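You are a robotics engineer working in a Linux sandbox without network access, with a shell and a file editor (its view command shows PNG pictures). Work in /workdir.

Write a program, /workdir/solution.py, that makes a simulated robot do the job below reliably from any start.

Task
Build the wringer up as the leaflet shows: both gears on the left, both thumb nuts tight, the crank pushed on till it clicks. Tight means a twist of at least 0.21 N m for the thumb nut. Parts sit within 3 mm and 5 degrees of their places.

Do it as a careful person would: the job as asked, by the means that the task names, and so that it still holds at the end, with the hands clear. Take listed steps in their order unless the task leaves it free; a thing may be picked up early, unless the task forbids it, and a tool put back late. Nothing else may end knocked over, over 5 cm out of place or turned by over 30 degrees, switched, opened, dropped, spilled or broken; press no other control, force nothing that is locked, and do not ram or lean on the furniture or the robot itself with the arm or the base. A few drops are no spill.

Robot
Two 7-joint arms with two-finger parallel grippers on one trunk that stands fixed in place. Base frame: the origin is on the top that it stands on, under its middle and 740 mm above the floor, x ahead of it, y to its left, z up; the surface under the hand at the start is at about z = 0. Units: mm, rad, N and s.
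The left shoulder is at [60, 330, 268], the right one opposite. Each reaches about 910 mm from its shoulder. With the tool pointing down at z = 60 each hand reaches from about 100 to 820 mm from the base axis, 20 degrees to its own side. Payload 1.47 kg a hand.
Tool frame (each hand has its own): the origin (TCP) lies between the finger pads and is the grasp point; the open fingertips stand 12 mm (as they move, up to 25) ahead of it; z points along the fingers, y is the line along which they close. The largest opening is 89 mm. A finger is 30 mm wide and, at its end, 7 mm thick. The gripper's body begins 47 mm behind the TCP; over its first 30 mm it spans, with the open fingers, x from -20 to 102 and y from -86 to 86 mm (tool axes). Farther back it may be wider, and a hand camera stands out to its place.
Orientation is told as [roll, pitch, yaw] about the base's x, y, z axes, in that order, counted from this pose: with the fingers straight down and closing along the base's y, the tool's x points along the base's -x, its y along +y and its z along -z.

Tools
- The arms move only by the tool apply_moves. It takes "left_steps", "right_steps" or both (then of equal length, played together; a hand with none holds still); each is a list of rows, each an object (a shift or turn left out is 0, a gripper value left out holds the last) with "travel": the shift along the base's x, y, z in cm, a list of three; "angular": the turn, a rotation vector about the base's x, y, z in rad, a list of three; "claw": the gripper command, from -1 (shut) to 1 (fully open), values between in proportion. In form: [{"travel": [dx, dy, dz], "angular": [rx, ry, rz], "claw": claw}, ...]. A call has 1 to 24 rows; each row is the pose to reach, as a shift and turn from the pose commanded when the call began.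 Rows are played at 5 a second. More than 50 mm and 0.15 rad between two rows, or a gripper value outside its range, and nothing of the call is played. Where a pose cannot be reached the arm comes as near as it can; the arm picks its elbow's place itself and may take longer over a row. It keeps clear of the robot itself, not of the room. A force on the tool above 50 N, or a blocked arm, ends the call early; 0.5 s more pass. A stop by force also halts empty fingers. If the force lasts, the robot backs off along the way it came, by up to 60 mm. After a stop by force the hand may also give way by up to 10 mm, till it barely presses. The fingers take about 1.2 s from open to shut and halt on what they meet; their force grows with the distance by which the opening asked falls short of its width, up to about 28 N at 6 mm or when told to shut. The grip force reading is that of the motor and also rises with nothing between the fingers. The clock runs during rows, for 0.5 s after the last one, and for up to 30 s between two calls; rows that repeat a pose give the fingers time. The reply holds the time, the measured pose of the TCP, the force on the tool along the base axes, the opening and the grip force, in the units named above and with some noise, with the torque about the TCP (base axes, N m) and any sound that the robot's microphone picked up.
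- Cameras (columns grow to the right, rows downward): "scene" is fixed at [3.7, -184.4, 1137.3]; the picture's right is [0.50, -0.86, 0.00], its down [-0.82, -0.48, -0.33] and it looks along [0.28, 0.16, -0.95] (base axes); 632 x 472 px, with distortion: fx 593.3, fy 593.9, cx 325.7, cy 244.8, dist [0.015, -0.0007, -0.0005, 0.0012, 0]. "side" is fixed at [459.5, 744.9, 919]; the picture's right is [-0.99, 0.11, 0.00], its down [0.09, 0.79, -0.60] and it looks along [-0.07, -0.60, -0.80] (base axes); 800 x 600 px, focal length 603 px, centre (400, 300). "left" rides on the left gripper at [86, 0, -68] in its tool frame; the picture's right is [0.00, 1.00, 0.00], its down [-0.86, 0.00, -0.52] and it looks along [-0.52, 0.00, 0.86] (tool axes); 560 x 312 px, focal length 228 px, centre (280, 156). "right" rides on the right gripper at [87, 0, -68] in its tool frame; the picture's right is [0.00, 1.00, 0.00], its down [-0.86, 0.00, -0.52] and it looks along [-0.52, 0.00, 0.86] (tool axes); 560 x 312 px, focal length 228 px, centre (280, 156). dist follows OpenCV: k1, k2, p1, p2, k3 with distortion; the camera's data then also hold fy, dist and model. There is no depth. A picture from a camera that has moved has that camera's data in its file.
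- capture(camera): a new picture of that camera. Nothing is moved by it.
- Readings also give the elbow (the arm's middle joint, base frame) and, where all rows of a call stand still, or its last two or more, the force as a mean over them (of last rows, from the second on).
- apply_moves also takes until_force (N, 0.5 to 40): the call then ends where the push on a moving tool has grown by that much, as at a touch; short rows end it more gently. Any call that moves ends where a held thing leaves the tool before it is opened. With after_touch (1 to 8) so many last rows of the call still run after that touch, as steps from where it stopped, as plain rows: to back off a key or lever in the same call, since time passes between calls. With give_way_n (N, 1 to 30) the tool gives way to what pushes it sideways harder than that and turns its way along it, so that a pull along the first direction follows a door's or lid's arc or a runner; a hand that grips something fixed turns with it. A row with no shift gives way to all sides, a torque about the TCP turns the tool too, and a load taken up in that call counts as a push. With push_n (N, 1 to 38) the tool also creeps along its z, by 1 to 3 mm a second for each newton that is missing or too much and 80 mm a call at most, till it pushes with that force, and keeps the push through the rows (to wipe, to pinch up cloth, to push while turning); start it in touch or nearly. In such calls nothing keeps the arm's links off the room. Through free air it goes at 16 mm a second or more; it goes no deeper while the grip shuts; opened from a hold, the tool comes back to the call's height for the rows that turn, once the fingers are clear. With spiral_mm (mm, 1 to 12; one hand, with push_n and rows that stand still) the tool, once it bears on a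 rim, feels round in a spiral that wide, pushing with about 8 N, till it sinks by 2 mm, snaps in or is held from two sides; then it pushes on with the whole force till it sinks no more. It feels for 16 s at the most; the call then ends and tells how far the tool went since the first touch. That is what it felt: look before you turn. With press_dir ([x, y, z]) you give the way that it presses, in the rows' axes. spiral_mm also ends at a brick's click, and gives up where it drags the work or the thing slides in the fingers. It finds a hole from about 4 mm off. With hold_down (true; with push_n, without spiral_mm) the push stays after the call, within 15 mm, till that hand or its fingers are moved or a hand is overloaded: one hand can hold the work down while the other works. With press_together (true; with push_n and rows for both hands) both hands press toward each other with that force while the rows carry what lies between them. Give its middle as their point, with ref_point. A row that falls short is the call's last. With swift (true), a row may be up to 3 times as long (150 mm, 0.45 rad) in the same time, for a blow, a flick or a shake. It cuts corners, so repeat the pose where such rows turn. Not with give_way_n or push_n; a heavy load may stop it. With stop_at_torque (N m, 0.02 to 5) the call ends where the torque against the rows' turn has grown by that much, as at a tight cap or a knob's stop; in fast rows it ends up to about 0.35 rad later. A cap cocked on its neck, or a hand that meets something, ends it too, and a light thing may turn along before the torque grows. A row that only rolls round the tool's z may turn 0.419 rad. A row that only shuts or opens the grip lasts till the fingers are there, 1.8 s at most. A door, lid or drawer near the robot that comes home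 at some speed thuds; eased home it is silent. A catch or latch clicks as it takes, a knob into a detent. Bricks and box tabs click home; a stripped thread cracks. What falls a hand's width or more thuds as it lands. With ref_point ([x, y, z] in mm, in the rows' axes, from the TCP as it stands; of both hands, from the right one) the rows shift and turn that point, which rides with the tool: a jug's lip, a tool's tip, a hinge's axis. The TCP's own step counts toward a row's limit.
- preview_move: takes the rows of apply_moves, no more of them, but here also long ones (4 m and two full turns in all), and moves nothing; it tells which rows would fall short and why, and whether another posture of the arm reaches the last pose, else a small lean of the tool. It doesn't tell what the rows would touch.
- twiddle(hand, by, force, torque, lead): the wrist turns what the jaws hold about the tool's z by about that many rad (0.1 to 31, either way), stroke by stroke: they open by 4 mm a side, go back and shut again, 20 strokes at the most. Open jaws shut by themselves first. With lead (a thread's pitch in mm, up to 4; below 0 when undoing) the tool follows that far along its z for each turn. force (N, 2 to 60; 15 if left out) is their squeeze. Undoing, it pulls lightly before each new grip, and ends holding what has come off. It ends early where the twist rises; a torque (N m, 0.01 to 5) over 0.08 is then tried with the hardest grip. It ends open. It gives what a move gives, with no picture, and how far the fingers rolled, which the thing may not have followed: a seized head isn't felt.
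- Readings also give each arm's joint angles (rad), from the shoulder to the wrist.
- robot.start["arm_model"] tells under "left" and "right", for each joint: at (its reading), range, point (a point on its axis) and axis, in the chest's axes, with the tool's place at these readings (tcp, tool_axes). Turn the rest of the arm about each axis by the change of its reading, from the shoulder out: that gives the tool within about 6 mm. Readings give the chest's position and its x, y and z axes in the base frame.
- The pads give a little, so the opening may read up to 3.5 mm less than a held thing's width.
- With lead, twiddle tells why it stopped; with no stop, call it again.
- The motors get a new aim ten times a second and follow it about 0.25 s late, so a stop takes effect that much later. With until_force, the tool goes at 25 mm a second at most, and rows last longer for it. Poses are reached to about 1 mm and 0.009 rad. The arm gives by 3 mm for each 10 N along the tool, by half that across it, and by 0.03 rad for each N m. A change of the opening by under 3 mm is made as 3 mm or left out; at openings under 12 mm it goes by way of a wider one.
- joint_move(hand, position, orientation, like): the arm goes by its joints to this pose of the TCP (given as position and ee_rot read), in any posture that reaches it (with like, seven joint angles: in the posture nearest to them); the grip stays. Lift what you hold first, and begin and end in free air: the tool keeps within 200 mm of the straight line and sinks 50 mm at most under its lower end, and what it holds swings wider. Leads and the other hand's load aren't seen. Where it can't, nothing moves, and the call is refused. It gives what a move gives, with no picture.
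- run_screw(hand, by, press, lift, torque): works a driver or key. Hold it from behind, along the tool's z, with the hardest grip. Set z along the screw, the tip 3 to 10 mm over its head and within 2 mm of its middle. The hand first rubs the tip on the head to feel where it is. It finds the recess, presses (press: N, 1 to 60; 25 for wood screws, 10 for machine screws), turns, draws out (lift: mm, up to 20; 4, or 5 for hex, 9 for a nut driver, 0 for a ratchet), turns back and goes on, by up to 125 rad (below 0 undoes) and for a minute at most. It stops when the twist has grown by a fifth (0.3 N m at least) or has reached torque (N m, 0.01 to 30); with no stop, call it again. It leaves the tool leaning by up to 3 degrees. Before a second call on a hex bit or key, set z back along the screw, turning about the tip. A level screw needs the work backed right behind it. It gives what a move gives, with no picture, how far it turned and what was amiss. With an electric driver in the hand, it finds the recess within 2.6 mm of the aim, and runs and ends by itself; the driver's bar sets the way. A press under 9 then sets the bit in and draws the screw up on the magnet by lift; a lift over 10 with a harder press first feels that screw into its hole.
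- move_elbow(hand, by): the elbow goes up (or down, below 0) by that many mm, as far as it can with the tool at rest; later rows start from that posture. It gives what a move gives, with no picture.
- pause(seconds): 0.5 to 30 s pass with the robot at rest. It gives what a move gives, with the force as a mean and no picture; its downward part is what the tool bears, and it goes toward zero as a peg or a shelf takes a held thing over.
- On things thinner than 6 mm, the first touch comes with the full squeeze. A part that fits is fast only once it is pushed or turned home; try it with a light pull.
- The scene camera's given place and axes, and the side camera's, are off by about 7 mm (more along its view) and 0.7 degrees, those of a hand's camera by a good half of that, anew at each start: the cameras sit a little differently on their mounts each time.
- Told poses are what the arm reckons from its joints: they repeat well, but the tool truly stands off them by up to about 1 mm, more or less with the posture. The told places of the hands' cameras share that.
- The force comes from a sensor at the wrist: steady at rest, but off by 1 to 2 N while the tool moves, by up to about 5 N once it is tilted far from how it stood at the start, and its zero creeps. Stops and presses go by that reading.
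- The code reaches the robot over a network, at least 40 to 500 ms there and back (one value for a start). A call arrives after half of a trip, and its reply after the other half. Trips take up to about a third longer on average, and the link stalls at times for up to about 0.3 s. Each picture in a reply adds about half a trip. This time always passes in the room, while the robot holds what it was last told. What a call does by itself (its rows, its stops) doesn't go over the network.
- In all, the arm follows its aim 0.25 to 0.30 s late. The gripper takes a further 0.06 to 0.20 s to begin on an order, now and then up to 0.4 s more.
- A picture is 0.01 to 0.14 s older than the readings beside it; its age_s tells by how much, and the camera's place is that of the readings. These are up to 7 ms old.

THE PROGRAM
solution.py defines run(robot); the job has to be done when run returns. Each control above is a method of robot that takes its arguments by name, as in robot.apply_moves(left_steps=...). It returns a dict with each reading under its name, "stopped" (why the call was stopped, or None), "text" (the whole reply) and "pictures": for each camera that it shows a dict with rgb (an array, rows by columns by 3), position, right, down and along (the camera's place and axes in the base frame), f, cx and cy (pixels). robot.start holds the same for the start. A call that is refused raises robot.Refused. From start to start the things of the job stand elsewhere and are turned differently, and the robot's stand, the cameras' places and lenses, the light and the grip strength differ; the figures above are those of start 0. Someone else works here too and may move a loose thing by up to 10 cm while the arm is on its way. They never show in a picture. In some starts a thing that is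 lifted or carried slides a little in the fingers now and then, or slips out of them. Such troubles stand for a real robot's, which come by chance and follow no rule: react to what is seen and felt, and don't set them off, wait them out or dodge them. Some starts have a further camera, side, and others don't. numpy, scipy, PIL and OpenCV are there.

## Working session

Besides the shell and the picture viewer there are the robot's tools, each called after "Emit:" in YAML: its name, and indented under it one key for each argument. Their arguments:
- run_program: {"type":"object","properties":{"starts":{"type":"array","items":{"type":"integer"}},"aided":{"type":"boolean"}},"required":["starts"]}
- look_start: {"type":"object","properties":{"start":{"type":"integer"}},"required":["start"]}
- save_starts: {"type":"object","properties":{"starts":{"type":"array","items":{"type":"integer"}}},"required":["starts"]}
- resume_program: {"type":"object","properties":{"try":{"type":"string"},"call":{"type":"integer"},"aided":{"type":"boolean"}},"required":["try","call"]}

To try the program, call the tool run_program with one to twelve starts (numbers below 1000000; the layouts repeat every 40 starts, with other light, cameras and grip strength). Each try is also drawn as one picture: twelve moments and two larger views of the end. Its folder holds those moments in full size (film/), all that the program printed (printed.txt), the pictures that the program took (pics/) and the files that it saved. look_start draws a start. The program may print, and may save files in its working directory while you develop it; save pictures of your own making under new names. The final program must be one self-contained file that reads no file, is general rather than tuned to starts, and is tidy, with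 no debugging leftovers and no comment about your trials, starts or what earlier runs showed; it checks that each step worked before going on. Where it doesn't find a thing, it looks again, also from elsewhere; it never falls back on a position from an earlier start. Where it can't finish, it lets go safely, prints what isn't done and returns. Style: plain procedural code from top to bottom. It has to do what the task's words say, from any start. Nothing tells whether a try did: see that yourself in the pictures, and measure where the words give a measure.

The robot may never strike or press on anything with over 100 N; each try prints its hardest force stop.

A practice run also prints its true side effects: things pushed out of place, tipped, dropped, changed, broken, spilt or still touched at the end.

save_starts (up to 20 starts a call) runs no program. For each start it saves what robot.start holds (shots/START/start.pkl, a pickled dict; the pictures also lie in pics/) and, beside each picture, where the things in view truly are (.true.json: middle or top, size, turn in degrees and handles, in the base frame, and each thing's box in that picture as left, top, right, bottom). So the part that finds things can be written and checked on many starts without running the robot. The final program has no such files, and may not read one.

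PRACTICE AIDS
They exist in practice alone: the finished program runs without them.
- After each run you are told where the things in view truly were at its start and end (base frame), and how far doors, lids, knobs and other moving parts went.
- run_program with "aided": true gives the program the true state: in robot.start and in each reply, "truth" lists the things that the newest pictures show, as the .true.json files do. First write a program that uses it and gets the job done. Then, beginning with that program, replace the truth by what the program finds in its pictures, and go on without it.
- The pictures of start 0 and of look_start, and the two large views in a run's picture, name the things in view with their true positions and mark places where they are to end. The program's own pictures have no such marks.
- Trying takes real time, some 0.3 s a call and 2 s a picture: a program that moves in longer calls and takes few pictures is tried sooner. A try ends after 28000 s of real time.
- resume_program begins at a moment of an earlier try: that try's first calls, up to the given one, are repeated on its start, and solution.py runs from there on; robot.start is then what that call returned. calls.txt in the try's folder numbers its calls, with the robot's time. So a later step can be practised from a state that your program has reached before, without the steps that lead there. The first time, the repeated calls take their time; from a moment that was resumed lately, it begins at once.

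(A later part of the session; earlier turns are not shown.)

Emit:
run_program:
  starts: [0,8,10,12]
  aided: true

```text
start 0: the program ran to its end; ended at 1246 s after 701 calls; force stops 0; side effects: none; picture: runs/012_start0/film.png
truly, at the start (base frame, mm): drip pan middle [414.0, -258.0, 10.0], turned -69.0 degrees; bearing fork middle [448.0, -40.0, 25.0], turned 86.0 degrees; bearing fork middle [186.0, -142.0, 25.0], turned -163.0 degrees; driven roller middle [249.0, 361.0, 30.0], turned -180.0 degrees; top roller middle [323.0, 369.0, 30.0], turned -180.0 degrees; pressure block middle [132.0, -26.0, 11.0], turned -48.0 degrees; pressure block middle [412.0, -394.0, 11.0], turned 91.0 degrees; pressure spring middle [221.0, -44.0, 9.0], turned 98.0 degrees; pressure spring middle [269.0, -296.0, 9.0], turned 94.0 degrees; top bar middle [530.0, -285.0, 17.0], turned -90.0 degrees; feed board middle [416.0, 381.0, 16.0], turned -91.0 degrees; feed board middle [482.0, 375.0, 16.0], turned -90.0 degrees; thumb nut middle [130.0, -206.0, 7.0], turned -62.0 degrees; thumb nut middle [171.0, -294.0, 7.0], turned 136.0 degrees; crank handle middle [589.0, 391.0, 12.0], turned -10.0 degrees; leaflet middle [646.0, 88.0, 133.0], turned -90.0 degrees
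truly, at the end (base frame, mm): drip pan middle [340.0, 49.0, 20.0], turned -90.0 degrees; bearing fork middle [340.0, -60.0, 101.0], turned 90.0 degrees; bearing fork middle [340.0, 160.0, 101.0], turned -90.0 degrees; driven roller middle [339.0, 46.0, 88.0], turned 0.0 degrees; top roller middle [340.0, 54.0, 124.0], turned 0.0 degrees; pressure block middle [340.0, 160.0, 141.0], turned -90.0 degrees; pressure block middle [340.0, -60.0, 141.0], turned 90.0 degrees; pressure spring middle [340.0, 159.0, 150.0], turned 157.0 degrees; pressure spring middle [341.0, -59.0, 150.0], turned 139.0 degrees; top bar middle [341.0, 51.0, 166.0], turned -90.0 degrees; feed board middle [416.0, 381.0, 16.0], turned -91.0 degrees; feed board middle [482.0, 375.0, 16.0], turned -90.0 degrees; thumb nut middle [130.0, -206.0, 7.0], turned -62.0 degrees; thumb nut middle [171.0, -294.0, 7.0], turned 136.0 degrees; crank handle middle [589.0, 391.0, 12.0], turned -10.0 degrees; float chamber middle [275.0, 725.0, 18.0], turned -90.0 degrees
left pressure block: the pressure block was not caught
right spring: the pressure spring is not where it was
left thumb nut: no clear way for the right arm
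left thumb nut: no clear way for the right arm
left thumb nut: the fingers met something on their way to the thumb nut
left thumb nut: the fingers met something on their way to the thumb nut
left thumb nut: the fingers met something on their way to the thumb nut

start 8: the program ran to its end; ended at 1401 s after 600 calls; force stops 0; side effects: none; picture: runs/012_start8/film.png
truly, at the start (base frame, mm): drip pan middle [293.0, -436.0, 10.0], turned -22.0 degrees; bearing fork middle [171.0, -670.0, 25.0], turned -71.0 degrees; bearing fork middle [106.0, -208.0, 25.0], turned -61.0 degrees; driven roller middle [249.0, 61.0, 30.0], turned -180.0 degrees; top roller middle [323.0, 69.0, 30.0], turned -180.0 degrees; pressure block middle [218.0, -550.0, 11.0], turned 20.0 degrees; pressure block middle [146.0, -555.0, 11.0], turned -52.0 degrees; pressure spring middle [421.0, -449.0, 9.0], turned 27.0 degrees; pressure spring middle [478.0, -299.0, 9.0], turned 54.0 degrees; top bar middle [535.0, -587.0, 17.0], turned -92.0 degrees; feed board middle [405.0, 41.0, 16.0], turned -83.0 degrees; feed board middle [482.0, 75.0, 16.0], turned -90.0 degrees; thumb nut middle [280.0, -579.0, 7.0], turned -119.0 degrees; thumb nut middle [333.0, -682.0, 7.0], turned 14.0 degrees; crank handle middle [588.0, 127.0, 12.0], turned 35.0 degrees; leaflet middle [647.0, -216.0, 133.0], turned -90.0 degrees
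truly, at the end (base frame, mm): drip pan middle [340.0, -250.0, 20.0], turned 90.0 degrees; bearing fork middle [340.0, -140.0, 101.0], turned 90.0 degrees; bearing fork middle [340.0, -360.0, 101.0], turned -90.0 degrees; driven roller middle [340.0, -254.0, 88.0], turned -180.0 degrees; top roller middle [341.0, -246.0, 124.0], turned -180.0 degrees; pressure block middle [340.0, -140.0, 141.0], turned 90.0 degrees; pressure block middle [340.0, -360.0, 141.0], turned 90.0 degrees; pressure spring middle [338.0, -360.0, 150.0], turned 67.0 degrees; pressure spring middle [338.0, -141.0, 150.0], turned 69.0 degrees; top bar middle [340.0, -249.0, 166.0], turned -90.0 degrees; feed board middle [405.0, 41.0, 16.0], turned -83.0 degrees; feed board middle [436.0, -503.0, 4.0], turned -77.0 degrees; thumb nut middle [360.0, -140.0, 178.0], turned -42.0 degrees; thumb nut middle [360.0, -360.0, 178.0], turned -130.0 degrees; crank handle middle [588.0, 127.0, 12.0], turned 35.0 degrees; skim spout middle [280.0, 595.0, 22.0], turned -90.0 degrees
right thumb nut: the thumb nut left the right hand
near feed board: no clear way for the right arm
last):
  File "solution.py", line 1729, in run
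    try: _run(Spy(robot))
         ~~~~^^^^^^^^^^^^
  File "solution.py", line 1644, in run
    park(hand)
    ~~~~^^^^^^
  File "solution.py", line 692, in park
    go(world.parking[hand])
    ~~^^^^^^^^^^^^^^^^^^^^^
  File "solution.py", line 677, in go
    reply = act("joint_move", hand=hand, position=tool[:3, 3].tolist(), orientation=angles.tolist(),
                like=joints.tolist())
  File "solution.py", line 625, in act
    raise Setback(f"the {part.kind.name} left the {hand} hand")
<run_path>.Setback: the feed board left the right hand

start 10: the program ran to its end; ended at 597 s after 331 calls; force stops 0; side effects: wr high is still touched; picture: runs/012_start10/film.png
truly, at the start (base frame, mm): drip pan middle [402.0, -302.0, 10.0], turned -80.0 degrees; bearing fork middle [458.0, -114.0, 25.0], turned 146.0 degrees; bearing fork middle [163.0, -83.0, 25.0], turned -36.0 degrees; driven roller middle [249.0, 261.0, 30.0], turned -180.0 degrees; top roller middle [323.0, 269.0, 30.0], turned -180.0 degrees; pressure block middle [219.0, -352.0, 11.0], turned 80.0 degrees; pressure block middle [279.0, -411.0, 11.0], turned 22.0 degrees; pressure spring middle [274.0, -462.0, 9.0], turned 9.0 degrees; pressure spring middle [67.0, -427.0, 9.0], turned -18.0 degrees; top bar middle [530.0, -385.0, 17.0], turned -90.0 degrees; feed board middle [397.0, 281.0, 16.0], turned -89.0 degrees; feed board middle [478.0, 266.0, 16.0], turned -95.0 degrees; thumb nut middle [242.0, -265.0, 7.0], turned -96.0 degrees; thumb nut middle [415.0, -485.0, 7.0], turned 118.0 degrees; crank handle middle [589.0, 292.0, 12.0], turned -25.0 degrees
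truly, at the end (base frame, mm): drip pan middle [340.0, -49.0, 20.0], turned -90.0 degrees; bearing fork middle [340.0, 60.0, 101.0], turned 90.0 degrees; bearing fork middle [340.0, -160.0, 101.0], turned -90.0 degrees; driven roller middle [341.0, -54.0, 88.0], turned 180.0 degrees; top roller middle [340.0, -53.0, 142.0], turned -180.0 degrees; pressure block middle [219.0, -352.0, 11.0], turned 80.0 degrees; pressure block middle [279.0, -411.0, 11.0], turned 22.0 degrees; pressure spring middle [274.0, -462.0, 9.0], turned 9.0 degrees; pressure spring middle [67.0, -427.0, 9.0], turned -18.0 degrees; top bar middle [530.0, -385.0, 17.0], turned -90.0 degrees; feed board middle [397.0, 281.0, 16.0], turned -89.0 degrees; feed board middle [478.0, 266.0, 16.0], turned -95.0 degrees; thumb nut middle [224.0, -189.0, 7.0], turned -96.0 degrees; thumb nut middle [415.0, -485.0, 7.0], turned 118.0 degrees; crank handle middle [589.0, 292.0, 12.0], turned -25.0 degrees; leaflet middle [642.0, -23.0, 133.0], turned -88.0 degrees
top roller: the top roller touched before its entry
Traceback (most recent call last):
  File "solution.py", line 1729, in run
    try: _run(Spy(robot))
         ~~~~^^^^^^^^^^^^
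  File "solution.py", line 1644, in run
    park(hand)
    ~~~~^^^^^^
  File "solution.py", line 692, in park
    go(world.parking[hand])
    ~~^^^^^^^^^^^^^^^^^^^^^
  File "solution.py", line 688, in go
    raise Setback(f"no clear way for the {hand} arm")
<run_path>.Setback: no clear way for the right arm

start 12: the program ran to its end; ended at 1448 s after 613 calls; force stops 0; side effects: none; picture: runs/012_start12/film.png
truly, at the start (base frame, mm): drip pan middle [415.0, -318.0, 10.0], turned -76.0 degrees; bearing fork middle [209.0, 64.0, 25.0], turned 27.0 degrees; bearing fork middle [435.0, -114.0, 25.0], turned 7.0 degrees; driven roller middle [249.0, 361.0, 30.0], turned -180.0 degrees; top roller middle [323.0, 369.0, 30.0], turned -180.0 degrees; pressure block middle [342.0, -181.0, 11.0], turned 58.0 degrees; pressure block middle [218.0, -291.0, 11.0], turned 144.0 degrees; pressure spring middle [627.0, -285.0, 9.0], turned -149.0 degrees; pressure spring middle [504.0, -107.0, 9.0], turned -87.0 degrees; top bar middle [532.0, -293.0, 17.0], turned -86.0 degrees; feed board middle [410.0, 376.0, 16.0], turned -90.0 degrees; feed board middle [482.0, 375.0, 16.0], turned -90.0 degrees; thumb nut middle [268.0, -304.0, 7.0], turned -84.0 degrees; thumb nut middle [117.0, -249.0, 7.0], turned 98.0 degrees; crank handle middle [570.0, 434.0, 12.0], turned -12.0 degrees; leaflet middle [640.0, 99.0, 133.0], turned -90.0 degrees
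truly, at the end (base frame, mm): drip pan middle [341.0, 51.0, 20.0], turned -90.0 degrees; bearing fork middle [340.0, 160.0, 101.0], turned 90.0 degrees; bearing fork middle [340.0, -60.0, 101.0], turned 90.0 degrees; driven roller middle [340.0, 46.0, 88.0], turned 0.0 degrees; top roller middle [341.0, 55.0, 124.0], turned 0.0 degrees; pressure block middle [340.0, 160.0, 141.0], turned 90.0 degrees; pressure block middle [340.0, -60.0, 141.0], turned 90.0 degrees; pressure spring middle [341.0, 161.0, 150.0], turned -157.0 degrees; pressure spring middle [339.0, -59.0, 150.0], turned -58.0 degrees; top bar middle [340.0, 51.0, 166.0], turned -90.0 degrees; feed board middle [410.0, 376.0, 16.0], turned -90.0 degrees; feed board middle [482.0, 375.0, 16.0], turned -90.0 degrees; thumb nut middle [360.0, 160.0, 178.0], turned -158.0 degrees; thumb nut middle [117.0, -249.0, 7.0], turned 98.0 degrees; crank handle middle [570.0, 434.0, 12.0], turned -12.0 degrees; float chamber middle [275.0, 725.0, 18.0], turned -90.0 degrees
right thumb nut: the fingers met something on their way to the thumb nut
right thumb nut: the fingers met something on their way to the thumb nut
right thumb nut: the fingers met something on their way to the thumb nut
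right thumb nut: the fingers met something on their way to the thumb nut
right thumb nut: the fingers met something on their way to the thumb nut
```

```bash
cd /workdir; cat > lg.sh <<'E'
#!/bin/bash
# lg.sh run [from-pattern] [width]
sed -n "/${2:-=====}/,\$p" /workdir/runs/$1/log.txt | sed -e 's/ cpu [0-9.]*$//' -e 's/  */ /g' -e 's/\[ /[/g' -e 's/: the force on the tool changed by as much as was asked.*/ GUARD/' -e 's/stopped in row \([0-9]*\) ([a-z]* hand)/row \1/' -e 's/measure_grip/mg/' -e 's/apply_moves/am/' | grep -v 'do_step ok' | cut -c1-${3:-200}
E
chmod +x lg.sh; ./lg.sh 012_start8 ===== 260
```

```text
[140 285] ===== drip pan
[150 304] pick_up drip pan right sup 0.92 moved [1. -0.6 0.1] width 2.7 cost 0.7 lean 0
[154 312] mg 1 sup 0.94 change [0.1 0.6 -0.1 0.1 -1.1 0.1] at [0.6 0.3 214.8 0.2 -1.2 0.3] ERR [0.3 2.1 -0.5] yaw 90.0 tilt 1
[158 332] post_watcher ['left', 'right'] cam [-184. 184. 150.]
[161 334] mg 2 sup 0.91 change [0.6 -1.4 0. 0.1 0.1 0. ] at [1. -1.5 22.7 -0.1 0. -0.4] ERR [-0.1 0.3 0.4] yaw 90.0 tilt 1
[163 336] am right [381.1, -260.7, 41.9] [0.3, 0.1, -1.5] 2.7 | row 3 GUARD
[163 337] insert at [0.8 -0.4 10.6 -0.1 -0.1 0.1] F [0.3, 0.1, -1.5]
[169 345] inspect [-0.4 0.4 1. ] [0.7 1.2 -0.1] sup 0.87 ERR [-0.3 1.1 0.7] yaw 90.0 tilt 0
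[169 345] ===== left bearing fork
[180 367] pick_up bearing fork right sup 0.87 moved [-0.3 -0. -0.2] width 23.1 cost 0.3 lean 0
[183 372] mg 1 sup 0.97 change [1. -1.2 -0.2 -0.4 -0.4 0.2] at [-0.9 110.7 210.6 -0.7 0.5 -180. ] ERR [-0.7 1.4 -0.7] yaw 90.0 tilt 0
[187 390] post_watcher ['left', 'right'] cam [0. 216. 47.]
[190 391] mg 2 sup 0.88 change [-0.5 -0.1 1.4 -0. 0.3 -0.2] at [0.9 110.2 167.6 -0.7 -0.5 179.8] ERR [-0.3 1.8 0.2] yaw 90.0 tilt 1
[192 398] insert at [0.3 110.3 76.6 -0. 0.1 179.8] F [-1.2, -0.3, 3.8]
[198 405] inspect [0.1 -0.7 -0.5] [-1.1 -0. -0.4] sup 0.77 ERR [0.1 0.5 -0.8] yaw 90.0 tilt 0
[198 405] ===== right bearing fork
[208 422] pick_up bearing fork right sup 0.93 moved [-0.5 0.7 -0.3] width 23.1 cost 1.9 lean 20
[211 427] mg 1 sup 0.95 change [1.5 -0.2 -0.7 0.3 0.2 0.7] at [-1.8 -109.1 210.4 -0. -0.5 -179.2] ERR [-2. 0.9 -1.9] yaw -90.0 tilt 0
[214 436] post_watcher ['left', 'right'] cam [0. 294. 63.]
[217 438] mg 2 sup 0.82 change [-1. 0.4 0.6 0.1 0.2 0.2] at [1.5 -110.5 166.8 -1. 0.1 179.8] ERR [-1. 0.3 -1.4] yaw -91.0 tilt 0
[219 444] insert at [-0.6 -110.1 75.2 -0.3 -0.1 -179.8] F [-2.3, -0.8, 2.5]
[225 451] inspect [0.1 0.1 -0.7] [-0.2 0.1 -0.4] sup 0.44 ERR [-0. 1. -1.] yaw -90.0 tilt 0
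[225 451] ===== driven roller
[238 478] pick_up driven roller right sup 0.98 moved [-0. 3. 1.] width 35.7 cost 0.2 lean 0
[242 482] mg 1 sup 0.91 change [-0.5 -0.1 -0.5 -0. 0.2 0.2] at [-0.3 0.1 221.7 0.2 0.2 0.2] ERR [-0.4 4.4 0.4] yaw 179.0 tilt 90
[246 497] post_watcher ['left', 'right'] cam [208. 209. 63.]
[249 498] mg 2 sup 0.96 change [0.5 -2.5 -0. -0.2 -0.2 -0. ] at [0.3 -2.3 139.8 -0.4 -0.3 0.2] ERR [0.2 1. 0.5] yaw -167.0 tilt 90
[253 501] mg 2 sup 0.97 change [0. -0.4 0.2 -0. 0.1 -0. ] at [0. -0.8 140.2 -0.2 0.1 -0.3] ERR [-0.1 0.5 -0.1] yaw -178.0 tilt 90
[255 506] insert at [0.9 0.1 88.6 -0. 0.1 -0.2] F [-1.9, -1.4, 3.4]
[261 514] inspect [0.8 -0.1 0.1] [0.2 -0. -0.1] sup 0.93 ERR [-0.3 1.2 -0.2] yaw 180.0 tilt 90
[261 514] ===== top roller
[272 534] pick_up top roller right sup 0.93 moved [0.3 3.2 1.4] width 35.7 cost 0.2 lean 0
[276 540] mg 1 sup 0.95 change [-0.3 -0.1 -1. -0.2 0.1 0.1] at [-0.3 0.7 222.7 -0.5 0.1 0.1] ERR [-0.4 3.5 0.4] yaw -172.0 tilt 90
[278 546] post_watcher ['left', 'right'] cam [207. 200. 62.]
[281 550] mg 2 sup 0.92 change [0.1 -2.6 -0.5 0.3 0.2 0.1] at [0.3 -2.7 140. 1. 0.3 0.1] ERR [0.2 1.1 0.8] yaw 167.0 tilt 91
[285 554] mg 2 sup 0.92 change [0.2 -0.3 0. 0.2 0.1 0. ] at [0. -1.4 139.6 0.2 0.2 0.1] ERR [-0.1 0.5 0.3] yaw -175.0 tilt 90
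[287 558] insert at [0.5 -0.6 124.9 0.4 -0.2 0.3] F [-0.6, -2.7, 2.2]
[293 565] inspect [0.7 -0.4 -0.2] [0. 0. 0.1] sup 0.78 ERR [-0.4 1.4 -0.5] yaw -180.0 tilt 90
[293 565] ===== left pressure block
[304 586] pick_up pressure block right sup 0.81 moved [0.3 -0.9 -0.1] width 23.1 cost 0.6 lean 0
[308 593] mg 1 sup 0.87 change [0.5 -0.7 -1.8 -0.3 -0.6 -0.1] at [-0.2 110.4 209.3 1.1 -0.6 180. ] ERR [-0.1 1.2 -1. ] yaw 90.0 tilt 0
[312 606] post_watcher ['left', 'right'] cam [-1. 215. 44.]
[315 607] mg 2 sup 0.81 change [-0.6 -0.2 1.5 -0.3 0.4 0.1] at [0.5 109.8 166.9 1.2 0.4 -180. ] ERR [0.3 0.6 -0.4] yaw 90.0 tilt 1
[317 611] insert at [0.4 110.4 138.1 0.1 -0.2 -179.9] F [0.1, -0.4, -0.3]
[323 617] inspect [0.1 -0. -0.3] [-0.9 -3.6 -0.4] sup 0.81 ERR [-0.6 0.9 -0.7] yaw 90.0 tilt 4
[323 617] ===== right pressure block
[334 638] pick_up pressure block right sup 0.88 moved [-0.6 -0.5 -0. ] width 23.1 cost 1.0 lean 0
[337 643] mg 1 sup 0.88 change [1. -0.5 -1.1 -0.2 0.1 0. ] at [-0.8 -110.1 209.4 -0.2 0.3 -179.9] ERR [-0.9 0.7 -0.9] yaw 90.0 tilt 0
[340 652] post_watcher ['left', 'right'] cam [1. 216. 47.]
[343 653] mg 2 sup 0.78 change [-0.4 0.1 0.6 -0. 0.2 0.1] at [0.3 -109.7 167.1 0.6 -0.1 -179.7] ERR [0.1 1.1 -0.2] yaw 90.0 tilt 0
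[345 656] am right [341.1, -359.5, 189.1] [-0.9, 0.1, -0.8] 23.1 | row 4 GUARD
[349 660] mg 2 sup 0.79 change [-0.2 -0.2 0.1 -0.4 0.6 0.1] at [0.1 -110. 166.1 -1. -1. 179.8] ERR [-0.2 0.7 -0.2] yaw 90.0 tilt 0
[351 664] insert at [-0.1 -110. 138.1 -0.3 -0.3 -179.8] F [0.0, -0.2, -0.3]
[357 670] inspect [0.2 0. -0.7] [-0. -3.1 0. ] sup 0.78 ERR [-0.5 0.9 -1. ] yaw 90.0 tilt 5
[357 670] ===== left spring
[370 698] pick_up pressure spring right sup 0.85 moved [-0.3 -0.1 -0.1] width 16.8 cost 0.1 lean 0
[374 703] mg 1 sup 0.64 change [6.5 -0.7 -7.8 -0.5 -4.6 -0.2] at [-5.7 110.2 204.6 7. -0.6 179.5] ERR [-6.1 1. -7.8] yaw 83.0 tilt 1
[377 715] post_watcher ['left', 'right'] cam [1. 215. 45.]
[380 716] mg 2 sup 0.38 change [-6.5 -0.4 4.1 -0.4 4.3 -0. ] at [5.4 111. 168.3 6.4 1.1 -179.7] ERR [-0.3 0.7 -4.1] yaw 84.0 tilt 5
[384 720] mg 2 sup 0.36 change [1. 0. 0.2 -0. -0.6 -0.1] at [-1. 110.2 164.5 1.2 0.5 179.9] ERR [-0.9 1.1 -3.9] yaw 84.0 tilt 1
[386 723] am right [340.9, -140.2, 185.3] [-0.5, -0.2, -0.4] 16.8 | row 5 GUARD
[390 728] mg 2 sup 0.45 change [-3.7 -0.4 5.1 -0.2 -1.2 -0.1] at [3.7 110.2 169.8 1.9 -0.1 179.9] ERR [3.9 1. 0.4] yaw 81.0 tilt 9
[394 732] mg 2 sup 0.51 change [0.3 -0.3 0.2 -0.3 -0.5 -0.1] at [-0.6 110.6 164.5 1. -0.6 179.7] ERR [3.5 1.4 1.2] yaw 80.0 tilt 8
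[396 734] am right [335.9, -139.1, 183.3] [-0.4, -0.3, -0.1] 15.5 | row 5 GUARD
[400 739] mg 2 sup 0.52 change [3.3 -0.1 0.8 0.1 -6.9 -0.2] at [-3.7 110.4 164.8 10.4 0.4 179.6] ERR [0.3 2.3 0.4] yaw 69.0 tilt 11
[404 743] mg 2 sup 0.51 change [0.3 -0.4 0.2 -0.4 0.1 0. ] at [-0.6 109.8 165.1 0.5 -0.3 179.8] ERR [0.4 2.6 0.7] yaw 69.0 tilt 17
[407 746] am right [338.0, -140.8, 185.7] [-0.2, -0.8, -0.1] 15.5 | row 5 GUARD
[411 751] mg 2 sup 0.41 change [-0.7 0.4 0.6 0.2 0.2 -0.1] at [2.6 108.4 164.6 0.1 -0.6 -179.8] ERR [1.5 2.3 1.2] yaw 69.0 tilt 6
[415 755] mg 2 sup 0.47 change [-0.1 -0.2 -0. 0.1 0.2 0. ] at [-0.5 109.9 163.5 0.2 0.2 179.6] ERR [1.5 1.8 1.2] yaw 68.0 tilt 6
[418 761] insert at [-1.1 110.8 142.5 0.7 0.2 -180. ] F [1.3, 0.3, 2.8]
[424 767] inspect [-2. -0.2 -1.4] [0.7 -1.5 0. ] sup 0.91 ERR [-0.3 1.5 -0.8] yaw 69.0 tilt 6
[424 767] ===== right spring
[434 786] pick_up pressure spring right sup 0.86 moved [0.4 -0.3 -0.1] width 16.4 cost 0.1 lean 0
[438 791] mg 1 sup 0.59 change [7.7 0.1 -7.1 -0.2 -10.2 0. ] at [-7.4 -110.1 204.4 15.8 -0.1 179.3] ERR [-6. 0.7 -7. ] yaw 62.0 tilt 0
[441 801] post_watcher ['left', 'right'] cam [-0. 215. 46.]
[444 802] mg 2 sup 0.33 change [0. 0. 0. 0. 0. 0.] at [0.1 -110.4 163.9 0. 0. 180. ] ERR [-4.1 0.4 -8.4] yaw 62.0 tilt 10
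[446 806] insert at [0.6 -109.9 143.3 -0.2 0. 180. ] F [-3.1, -0.2, 7.1]
[452 813] inspect [-1.6 -0.4 -1.5] [-2. -0.6 -0. ] sup 0.84 ERR [0.2 0.8 -0.8] yaw 67.0 tilt 4
[452 813] ===== top bar
[462 833] pick_up top bar right sup 0.93 moved [-0. -0. 0.5] width 56.1 cost 0.2 lean 1
[467 844] mg 1 sup 0.99 change [0.2 0.1 -2.4 0.2 -0.1 0.1] at [0.3 0. 209.5 0.4 -0.1 0.1] ERR [0.2 0.8 0.2] yaw -90.0 tilt 0
[471 858] post_watcher ['left', 'right'] cam [183. 183. 149.]
[474 859] mg 2 sup 0.98 change [-0.4 0.1 -0.5 -0.1 -0.1 0. ] at [-0.7 -0.1 187.8 -0.4 -0.2 0.2] ERR [0.1 0.8 -0.5] yaw -90.0 tilt 1
[476 861] am right [340.8, -248.6, 205.8] [-1.6, -0.2, -3.8] 56.1 | row 3 GUARD
[480 865] mg 2 sup 0.98 change [-0.1 -0. 0.1 0.3 -0.1 -0. ] at [0.4 0.6 188.1 0.5 -0.2 -0.1] ERR [-0.8 0.3 -0.2] yaw -90.0 tilt 0
[482 869] insert at [0.7 0.4 160.9 0.2 -0.2 -0.1] F [-2.0, -0.3, 1.5]
[488 875] inspect [0.5 0.1 0.8] [0.3 0. -0.1] sup 0.94 ERR [0.4 -0.1 -0.5] yaw -90.0 tilt 0
[488 875] ===== left thumb nut
[499 895] pick_up thumb nut right sup 0.79 moved [0.5 0.1 -0.1] width 27.5 cost 0.1 lean 0
[504 906] mg 1 sup 0.96 change [-0.4 0. -0.8 -0.1 2.1 -0. ] at [20.9 110.2 213.8 2.8 0.5 -150. ] ERR [0.6 0.9 -1.1] yaw -36.0 tilt 0
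[508 920] post_watcher ['left', 'right'] cam [-214. -0. 46.]
[511 921] mg 2 sup 0.91 change [-0.7 0. 0.5 0.1 0.9 -0. ] at [20.4 109.8 188.2 1.2 0.2 -150. ] ERR [0.3 0.5 -0.7] yaw -36.0 tilt 2
[513 924] insert at [20. 109.9 179.2 -0.3 0.1 -150.1] F [0.1, -0.3, -1.0]
[514 924] twiddle right [360.4, -140.1, 202.8] [-0.4, 0.1, 0.1] 41.2 | fingers rolled: 18.5 / strokes: 7
[515 988] twiddle right [361.3, -139.8, 199.0] [-0.4, -0.2, 0.4] 41.2 | fingers rolled: 15.882 / strokes: 6
[516 1050] twiddle right [361.2, -139.5, 198.8] [-0.7, -0.3, 0.3] 41.2 | fingers rolled: 4.974 / strokes: 6 / stopped: the twist at the wrist rose to the torque asked for
[522 1103] inspect [0.3 -0.2 1. ] [-1.5 -0.5 -0. ] sup 0.80 ERR [0.2 0.8 -0.9] yaw -42.0 tilt 0
[522 1103] ===== right thumb nut
[532 1122] am right [333.0, -681.7, 49.3] [-0.7, -0.1, 0.4] 0.0 | row 1: the held thing left the tool; the commanded pose is now the measured one
[532 1122] PRINT right thumb nut: the thumb nut left the right hand
[532 1122] ===== right thumb nut
[539 1132] identify 1 views at [332.5 -681.7]: thumb nut 0.79 [332.1 -678.9 6.5] up [-0. 0. 1.]
[542 1138] identify 2 views at [332.5 -681.7]: thumb nut 0.88 [332.1 -678.7 6.4] up [-0. -0. 1.]
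[542 1138] find_again thumb nut
[552 1158] pick_up thumb nut right sup 0.80 moved [0.4 -0.3 -0.1] width 26.9 cost 0.1 lean 0
[555 1162] mg 1 sup 0.90 change [0.5 -0.2 -1.1 -0.1 1.7 -0. ] at [19.6 -110. 213. -2.4 0.1 179.9] ERR [-0.7 0.8 -0.8] yaw 71.0 tilt 1
[558 1170] post_watcher ['left', 'right'] cam [-153. 152. 46.]
[561 1171] mg 2 sup 0.74 change [1. -0. -0.3 -0. -5.3 -0. ] at [19.8 -110. 187.1 8. -0.7 179.8] ERR [-0.7 0.7 -1.7] yaw 71.0 tilt 2
[563 1175] insert at [19.7 -110.3 180.1 0.4 0.3 179.9] F [-1.9, -0.3, 0.0]
[564 1175] twiddle right [358.9, -359.5, 205.9] [-1.2, -0.5, 0.3] 41.2 | fingers rolled: 19.024 / strokes: 7
[565 1239] twiddle right [359.0, -359.2, 202.0] [-1.6, -0.2, 0.1] 41.2 | fingers rolled: 15.533 / strokes: 6
[566 1303] twiddle right [358.6, -359.0, 199.7] [-1.3, 0.0, 0.4] 41.2 | fingers rolled: 6.336 / strokes: 5 / stopped: the twist at the wrist rose to the torque asked for
[572 1353] inspect [0.8 -0.3 1.1] [0.5 -1.9 0. ] sup 0.62 ERR [0.5 0.4 -0.7] yaw -130.0 tilt 0
[572 1353] ===== near feed board
[584 1380] pick_up feed board right sup 0.99 moved [-0.1 -0.2 -0.3] width 42.0 cost 0.3 lean 0
[584 1380] REFUSED joint_move right it found no way there; nothing moved
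[584 1380] from [0.76, 0.49, 0.01, 1.69, -0.0, 0.96, 2.34] to [0.88, -0.45, 0.09, 2.34, 1.66, -0.47, 1.71] other [-0.87, -0.55, -0.02, 2.05, -0.01, 1.63, 0.68] [452.9 -68.2 452.1 -22.8 106. 18.9]
[584 1380] preview every row is in reach
[586 1384] REFUSED joint_move right it found no way there; nothing moved
[586 1384] from [0.76, 0.42, 0.01, 1.59, -0.0, 1.13, 2.34] to [0.64, -0.12, 0.03, 1.72, 1.48, -0.15, 0.54] other [-0.87, -0.55, -0.02, 2.05, -0.01, 1.63, 0.68] [595.6 -49.9 635.5 -67.7 62.5 -27.8]
[586 1384] preview every row is in reach
[589 1390] REFUSED joint_move right it found no way there; nothing moved
[589 1390] from [0.96, -0.35, -0.17, 1.97, 1.39, 0.02, 1.74] to [1.12, -0.81, -0.01, 2.7, 2.71, -1.1, -0.3] other [-0.87, -0.55, -0.02, 2.05, -0.01, 1.63, 0.68] [219.5 -249. 239.5 -114.1 114. -24.2]
[589 1390] preview every row is in reach
[590 1390] REFUSED joint_move right it found no way there; nothing moved
[590 1390] from [0.96, -0.35, -0.17, 1.97, 1.39, 0.02, 1.74] to [0.99, -0.66, -0.05, 2.34, 2.05, -0.31, 0.85] other [-0.87, -0.55, -0.02, 2.05, -0.01, 1.63, 0.68] [410.8 -70.2 474.5 -47.8 93.8 16.9]
[590 1390] preview every row is in reach
[591 1390] route none
[592 1395] REFUSED joint_move right it found no way there; nothing moved
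[592 1395] from [1.08, -0.62, -0.33, 1.87, 1.13, 0.14, 1.35] to [1.12, -0.81, -0.01, 2.7, 2.71, -1.1, -0.3] other [-0.87, -0.55, -0.02, 2.05, -0.01, 1.63, 0.68] [219.5 -249. 239.5 -114.1 114. -24.2]
[592 1395] preview every row is in reach
[593 1395] PRINT near feed board: no clear way for the right arm
[595 1397] joint_move right [420.6, -474.1, 477.5] [-1.8, -1.4, 0.3] 17.6 | heard: thud / stopped (right hand): the held thing left the tool; the commanded pose is now the measured one
[595 1401] Traceback (most recent call last):
 File "solution.py", line 1729, in run
 try: _run(Spy(robot))
 ~~~~^^^^^^^^^^^^
 File "solution.py", line 1644, in run
 park(hand)
 ~~~~^^^^^^
 File "solution.py", line 692, in park
 go(world.parking[hand])
 ~~^^^^^^^^^^^^^^^^^^^^^
 File "solution.py", line 677, in go
 reply = act("joint_move", hand=hand, position=tool[:3, 3].tolist(), orientation=angles.tolist(),
 like=joints.tolist())
 File "solution.py", line 625, in act
 raise Setback(f"the {part.kind.name} left the {hand} hand")
<run_path>.Setback: the feed board left the right hand

[595 1401] END real 1309
```

```bash
cd /workdir && ./lg.sh 012_start10 "===== driven" 230 | head -40; echo; ./lg.sh 012_start0 "===== left pressure block" 230 | grep -v "preview every" | head -120
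```

```text
[270 496] ===== driven roller
[282 518] pick_up driven roller right sup 0.95 moved [-0.2 2.4 1.1] width 36.0 cost 0.2 lean 1
[286 523] mg 1 sup 0.93 change [0.1 0.1 -1.4 -0.3 -0.2 -0.1] at [0. -0.2 221.8 -0.4 -0. -0.2] ERR [0.1 3.3 0.8] yaw -170.0 tilt 90
[291 543] post_watcher ['left', 'right'] cam [-215. -0. 46.]
[294 544] mg 2 sup 0.95 change [0.4 -3.6 -0.7 -0. -0.3 -0.1] at [-0.4 -2.6 140.4 0.2 -0.5 0.2] ERR [0.8 -0.1 0.4] yaw 175.0 tilt 90
[298 547] mg 2 sup 0.97 change [-0.2 -0.3 0. 0.1 -0.1 0.1] at [-0.6 -1. 139. 0. -0. -0.2] ERR [0.5 -0.5 0. ] yaw -179.0 tilt 90
[300 551] insert at [1.1 0.2 88.1 0.1 -0. -0.1] F [-1.0, -1.3, 2.9]
[306 557] inspect [1.1 0.1 -0.2] [-0. -0. -0.1] sup 0.95 ERR [0.3 -0.4 -0.2] yaw 180.0 tilt 90
[306 557] ===== top roller
[319 584] pick_up top roller right sup 0.94 moved [0.1 3.6 2.2] width 36.0 cost 0.2 lean 0
[323 589] mg 1 sup 0.86 change [0.5 -1. -5.4 -3. -0.4 0. ] at [0.1 -0.3 218.2 -2.9 -0.7 -0.2] ERR [0.2 6.7 1. ] yaw -154.0 tilt 87
[325 591] am right [340.9, -59.6, 169.8] [-0.3, -0.7, -2.2] 34.3 | row 9 GUARD
[325 595] PRINT top roller: the top roller touched before its entry
[326 597] route none
[326 597] route none
[326 597] route none
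[326 597] route none
[326 597] route none
[326 597] route none
[326 597] route none
[326 597] route none
[326 597] route none
[326 597] Traceback (most recent call last):
 File "solution.py", line 1729, in run
 try: _run(Spy(robot))
 ~~~~^^^^^^^^^^^^
 File "solution.py", line 1644, in run
 park(hand)
 ~~~~^^^^^^
 File "solution.py", line 692, in park
 go(world.parking[hand])
 ~~^^^^^^^^^^^^^^^^^^^^^
 File "solution.py", line 688, in go
 raise Setback(f"no clear way for the {hand} arm")
<run_path>.Setback: no clear way for the right arm

[326 597] END real 595

[359 674] ===== left pressure block
[369 693] PRINT left pressure block: the pressure block was not caught
[371 696] ===== left pressure block
[383 717] pick_up pressure block right sup 0.95 moved [1.6 -0.4 0.1] width 23.2 cost 0.2 lean 0
[387 724] mg 1 sup 0.86 change [2.1 -0.7 -1.2 -0.2 -0.5 -0. ] at [-2. 110.2 210.5 0.7 -0.4 179.9] ERR [-1.4 0.6 -0.7] yaw -90.0 tilt 0
[392 742] post_watcher ['left', 'right'] cam [-1. 143. 83.]
[395 744] mg 2 sup 0.78 change [-0.5 0.4 -0.9 0.4 -0.1 -0.2] at [-0.2 109.9 164.7 0.4 0.9 179.8] ERR [-0.6 0.5 -1.5] yaw -90.0 tilt 1
[397 748] insert at [-0.1 109.8 137.6 -0.1 0. -179.7] F [0.3, 0.6, -0.4]
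[403 754] inspect [0.1 0.6 0.4] [0.5 0.7 -0.8] sup 0.72 ERR [-0.1 1. 0.1] yaw -90.0 tilt 1
[403 754] ===== right pressure block
[410 766] identify 1 views at [440. -331.7]: pressure block 0.87 [438.1 -328.7 11. ] up [-0. 0. 1.]
[410 766] find_again pressure block
[420 783] pick_up pressure block right sup 0.76 moved [0.8 -0.2 0. ] width 23.2 cost 0.0 lean 0
[424 789] mg 1 sup 0.90 change [1.6 -0.3 -1.6 -0.3 -0. -0.1] at [-1.2 -110.8 208.4 0. -0.3 179.6] ERR [-1.3 0.6 -1.2] yaw 90.0 tilt 0
[428 806] post_watcher ['left', 'right'] cam [-1. 215. 45.]
[431 807] mg 2 sup 0.81 change [-0.7 0.2 0.5 -0.1 0.7 0.2] at [0.2 -109.2 167.2 1.1 0.4 -179.7] ERR [0. 0.2 -1.4] yaw 90.0 tilt 0
[433 811] insert at [-0.2 -110.5 137.6 -0.3 -0.6 -179.7] F [0.5, 0.1, -0.3]
[439 816] inspect [-0. -0.3 -0.7] [-1. 1. 0.3] sup 0.76 ERR [0.2 0.4 -1.3] yaw 90.0 tilt 1
[439 816] ===== left spring
[450 842] pick_up pressure spring left sup 0.66 moved [0.5 0.2 -0.1] width 15.7 cost 0.1 lean 0
[453 845] mg 1 sup 0.67 change [7.5 -0.6 -7.8 -0.7 -8.9 -0.1] at [-7.5 110.5 204.4 14. -1.1 179.3] ERR [-7.5 0.8 -8. ] yaw 158.0 tilt 0
[458 860] post_watcher ['right', 'left'] cam [1. -215. 46.]
[461 862] mg 2 sup 0.42 change [-5.4 -1.3 3.3 -0.7 2.6 0.1] at [5.4 110.8 167.1 -4.4 -0.8 179.9] ERR [-0.5 1.2 -6.1] yaw 158.0 tilt 10
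[465 865] mg 2 sup 0.41 change [-2.4 -0.2 6. -0.2 -0.5 0. ] at [2.7 110.4 170.3 -0.8 0.6 -179.6] ERR [1.4 1.8 0.1] yaw 158.0 tilt 7
[469 869] mg 2 sup 0.42 change [0. -0.1 0.5 -0.3 -0.4 0. ] at [0.4 110.5 164.7 -0.9 0.5 -179.7] ERR [2.1 1.9 0.4] yaw 158.0 tilt 7
[471 872] am left [334.3, 159.5, 186.2] [-0.1, -0.8, 0.1] 15.7 | row 5 GUARD
[475 876] mg 2 sup 0.47 change [7.4 0.9 -0.3 0.4 -1.6 -0. ] at [-7.4 109.6 163.9 2.7 0.3 179.7] ERR [-5.5 1.1 0.6] yaw 158.0 tilt 8
[479 880] mg 2 sup 0.28 change [0. 0. 0. 0. 0. 0.] at [-0.4 110.6 163.7 0.1 0.1 -180. ] ERR [-5.8 1.1 0.5] yaw 158.0 tilt 10
[481 883] am left [339.9, 160.0, 193.3] [-0.4, -0.7, 0.3] 15.7 | row 4 GUARD
[485 886] mg 2 sup 0.36 change [-10.8 0.5 1.9 -0. 11.1 0.3] at [10.5 109.5 166.3 17.4 0.1 -178.8] ERR [3.3 -0.1 1.9] yaw 158.0 tilt 12
[489 890] mg 2 sup 0.37 change [8.6 0.8 0.4 0.3 -3.1 -0. ] at [-8. 109.5 165. -4.6 -0.9 -179.8] ERR [-4.9 -0.9 1.7] yaw 158.0 tilt 1
[493 894] mg 2 sup 0.33 change [0. 0. 0. 0. 0. 0.] at [-0. 110.5 163.9 -0.5 0.2 -179.8] ERR [-4.4 -1. 0.7] yaw 158.0 tilt 3
[496 898] am left [344.5, 161.3, 194.6] [-0.9, -0.8, 0.8] 15.7 | row 3 GUARD
[500 901] mg 2 sup 0.27 change [0. 0. 0. 0. 0. 0.] at [1.9 109.7 164.3 0. -0.5 -179.8] ERR [-4.5 -0.8 1.1] yaw 158.0 tilt 4
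[503 905] am left [340.7, 161.0, 185.1] [-0.1, -0.9, 0.3] 15.7 | row 5 GUARD
[507 909] mg 2 sup 0.38 change [-1.5 -0.5 1.7 -0.5 -1.1 -0.1] at [-0.6 110.7 166.6 -1.4 0.9 -180. ] ERR [-1.8 0. 1.4] yaw 157.0 tilt 8
[511 913] mg 2 sup 0.37 change [-0.5 -0.1 -0.1 -0.3 -0. 0. ] at [0.3 110.6 164.3 0.2 -1. 179.9] ERR [-1.1 0. 2. ] yaw 157.0 tilt 7
[514 918] insert at [0.5 109.1 143.4 0.4 0.1 179.9] F [-1.1, 1.1, 5.5]
[520 924] inspect [0.6 -0.7 -1.4] [-0.6 0.3 0. ] sup 0.67 ERR [0.3 0.9 -0.6] yaw 157.0 tilt 1
[520 924] ===== right spring
[526 939] PRINT right spring: the pressure spring is not where it was
[526 939] ===== right spring
[534 951] identify 1 views at [267.5 -294.2]: pressure spring 0.92 [268. -295.3 9. ] up [-0. 0. 1.]
[534 951] find_again pressure spring
[544 971] pick_up pressure spring left sup 0.90 moved [0.4 0.2 -0.1] width 15.7 cost 0.2 lean 0
[547 974] mg 1 sup 0.69 change [6.6 -0.3 -7.7 -0.4 -7.1 -0.1] at [-6.2 -109.6 203.2 11.1 -0.7 179.5] ERR [-7.2 0.7 -8.4] yaw 157.0 tilt 1
[550 986] post_watcher ['right', 'left'] cam [0. -215. 46.]
[553 987] mg 2 sup 0.17 change [0. 0. 0. 0. 0. 0.] at [-0. -109.6 164.6 -0. 0.1 179.9] ERR [-6.1 -0.1 -8.9] yaw 157.0 tilt 8
[555 989] am left [340.8, -61.0, 194.3] [-0.2, -0.7, 0.4] 15.7 | row 5 GUARD
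[559 994] mg 2 sup 0.18 change [0. 0. 0. 0. 0. 0.] at [-0.6 -110.5 164.4 -0. -0.4 180. ] ERR [-6.7 -0.1 -9.2] yaw 157.0 tilt 14
[561 996] am left [340.6, -60.1, 193.3] [-0.8, -0.6, 0.2] 15.7 | row 5 GUARD
[565 1001] mg 2 sup 0.18 change [0. 0. 0. 0. 0. 0.] at [-0.1 -109.3 164.2 -0. -0.3 179.9] ERR [-6.2 0.1 -9.3] yaw 157.0 tilt 17
[568 1004] am left [341.4, -60.4, 192.8] [-0.6, -0.2, 0.9] 15.7 | row 5 GUARD
[572 1009] mg 2 sup 0.29 change [0. 0. 0. 0. 0. 0.] at [-0.1 -110.6 164.2 -0.6 0.2 -179.8] ERR [-6. -0.1 -9.4] yaw 157.0 tilt 17
[575 1012] am left [339.3, -59.3, 191.5] [-0.1, -0.6, 0.5] 15.7 | row 5 GUARD
[579 1017] mg 2 sup 0.14 change [0. 0. 0. 0. 0. 0.] at [-1.5 -109.8 164.3 0.5 -0.1 -179.9] ERR [-6.6 0.7 -10.2] yaw 156.0 tilt 27
[582 1020] am left [340.1, -61.7, 190.3] [-3.5, 0.1, 1.6] 15.7 | row 5 GUARD
[586 1025] mg 2 sup 0.24 change [0. 0. 0. 0. 0. 0.] at [-1.3 -111.8 163.4 0.5 -0.1 179.8] ERR [-6.3 -0.4 -10.2] yaw 156.0 tilt 26
[589 1028] am left [339.9, -58.5, 190.3] [-1.7, 0.0, 1.1] 15.7 | row 5 GUARD
[593 1033] mg 2 sup 0.26 change [0. 0. 0. 0. 0. 0.] at [-1.2 -108.5 163.7 0.1 0.1 -180. ] ERR [-6.2 -0.1 -10.8] yaw 156.0 tilt 27
[596 1037] am left [340.2, -62.4, 190.4] [-1.3, 0.0, 1.4] 15.7 | row 5 GUARD
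[600 1041] mg 2 sup 0.18 change [0. 0. 0. 0. 0. 0.] at [-1.2 -113.1 163.7 0.6 -0.1 179.6] ERR [-6.1 0.3 -10.9] yaw 155.0 tilt 27
[604 1045] mg 2 sup 0.23 change [0. 0. 0. 0. 0. 0.] at [-1.2 -109.9 163.3 0.3 -0.4 179.9] ERR [-6.2 0.5 -11.3] yaw 156.0 tilt 27
[607 1050] insert at [-4.1 -111.5 144.2 -0.5 0.5 179.9] F [-4.0, 1.8, 8.3]
[613 1057] inspect [0.6 0.6 -1.7] [-0.9 0.4 0. ] sup 0.76 ERR [-0.3 0.2 -1.3] yaw 139.0 tilt 1
[613 1057] ===== top bar
[623 1076] pick_up top bar right sup 0.99 moved [-0.2 -0. 1.1] width 56.0 cost 0.2 lean 0
[629 1087] mg 1 sup 0.98 change [0. -0.1 -0.7 -0.2 -0. 0.1] at [-0.1 0.3 211.2 -0.3 0.1 0. ] ERR [0.6 -0.3 -0.2] yaw -90.0 tilt 1
[634 1108] post_watcher ['left', 'right'] cam [215. 1. 46.]
[637 1110] mg 2 sup 0.83 change [-0.5 0.3 0.5 -0.2 0.1 -0.1] at [-1.2 0.3 188.4 0.1 -0. -0.1] ERR [-0.4 -0.3 -0. ] yaw -90.0 tilt 0
[639 1114] insert at [0.7 0.2 161.2 0.1 -0. -0.1] F [-1.6, -2.0, 4.6]
[645 1120] inspect [0.6 0.6 1.4] [0. 0. -0.] sup 0.91 ERR [-0.6 0.1 0. ] yaw -90.0 tilt 0
[645 1120] ===== left thumb nut
[647 1131] REFUSED joint_move right it found no way there; nothing moved
[647 1131] from [0.92, -0.64, -0.5, 2.5, 1.15, 0.71, -1.02] to [1.19, -0.69, -0.52, 2.93, 2.72, -0.88, -1.56] other [0.42, 0.64, 0.03, 1.14, 0.35, 2.1, 0.51] [171. -293. 112.5 173.8 -46.6 -0. ]
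[647 1131] preview right hand would fall short: row 1 (row 1: joint 2, 4 at its end (1 is at the shoulder); short by 22.0 mm and 0.07 rad; no clear posture reaches the last pose from here; it does with the tool turned by [-0.227, 
[649 1134] REFUSED joint_move right it found no way there; nothing moved
[649 1134] from [0.96, -0.84, -0.39, 2.73, 1.65, 0.01, -1.37] to [1.19, -0.69, -0.52, 2.93, 2.72, -0.88, -1.56] other [0.42, 0.65, 0.03, 1.14, 0.35, 2.1, 0.51] [171. -293. 112.5 173.8 -46.6 -0. ]
[650 1134] PRINT left thumb nut: no clear way for the right arm
[650 1134] ===== left thumb nut
[651 1141] REFUSED joint_move right it found no way there; nothing moved
[651 1141] from [0.96, -0.84, -0.4, 2.73, 1.64, 0.01, -1.36] to [0.99, -0.62, -0.41, 2.91, 2.82, -0.84, 1.39] other [0.42, 0.64, 0.03, 1.14, 0.35, 2.1, 0.51] [171. -293. 112.5 -46.6 -173.9 0. ]
[651 1141] preview right hand would fall short: row 1 (row 1: joint 2, 4 at its end (1 is at the shoulder); short by 9.0 mm and 0.052 rad; no clear posture reaches the last pose from here; it does with the tool turned by [-0.227, 
[653 1145] REFUSED joint_move right it found no way there; nothing moved
[653 1145] from [1.04, -0.73, -0.29, 2.83, 2.45, -0.26, -0.21] to [0.99, -0.62, -0.41, 2.91, 2.82, -0.84, 1.39] other [0.42, 0.64, 0.03, 1.14, 0.35, 2.1, 0.51] [171. -293. 112.5 -46.6 -173.9 0. ]
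[653 1145] preview right hand would fall short: row 1 (row 1: the arm would meet the robot's body; short by 5.0 mm and 0.052 rad; no clear posture reaches the last pose from here; it does with the tool turned by [-0.227, 0.122, 0.
[654 1145] PRINT left thumb nut: no clear way for the right arm
[654 1145] ===== left thumb nut
[659 1155] am right [171.2, -292.6, 101.8] [0.0, -0.1, 0.4] 42.8 | right hand out of reach, approached as far as the arm can: row 2 (row 2: the arm would meet the robot's body; short by 8.0 mm and 0.0 rad)
[659 1157] PRINT left thumb nut: the fingers met something on their way to the thumb nut
[660 1158] ===== left thumb nut
[668 1177] am right [130.1, -206.8, 46.3] [-0.3, 0.0, 0.0] 42.8 | right hand out of reach, approached as far as the arm can: row 3 (row 3: the arm would meet the robot's body; short by 3.0 mm and 0.0 rad)
[669 1178] am right [130.2, -206.7, 46.4] [-0.4, -0.1, 0.0] 42.8 | right hand out of reach, approached as far as the arm can: row 1 (row 1: the arm would meet the robot's body; short by 8.0 mm and 0.0 rad)
[669 1179] PRINT left thumb nut: the fingers met something on their way to the thumb nut
[671 1182] ===== left thumb nut
[681 1205] identify 1 views at [132.5 -206.7]: thumb nut 0.95 [129.1 -205.7 6.6] up [-0. -0. 1.]
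[685 1214] identify 1 views at [170. -286.7]: thumb nut 0.95 [170. -293. 6.5] up [-0. -0. 1.]
[685 1214] find_again thumb nut
[693 1235] am right [170.6, -292.8, 102.3] [0.0, -0.1, 0.4] 42.8 | right hand out of reach, approached as far as the arm can: row 2 (row 2: the arm would meet the robot's body; short by 8.0 mm and 0.0 rad)
[693 1237] PRINT left thumb nut: the fingers met something on their way to the thumb nut
[697 1246] END real 1235
```

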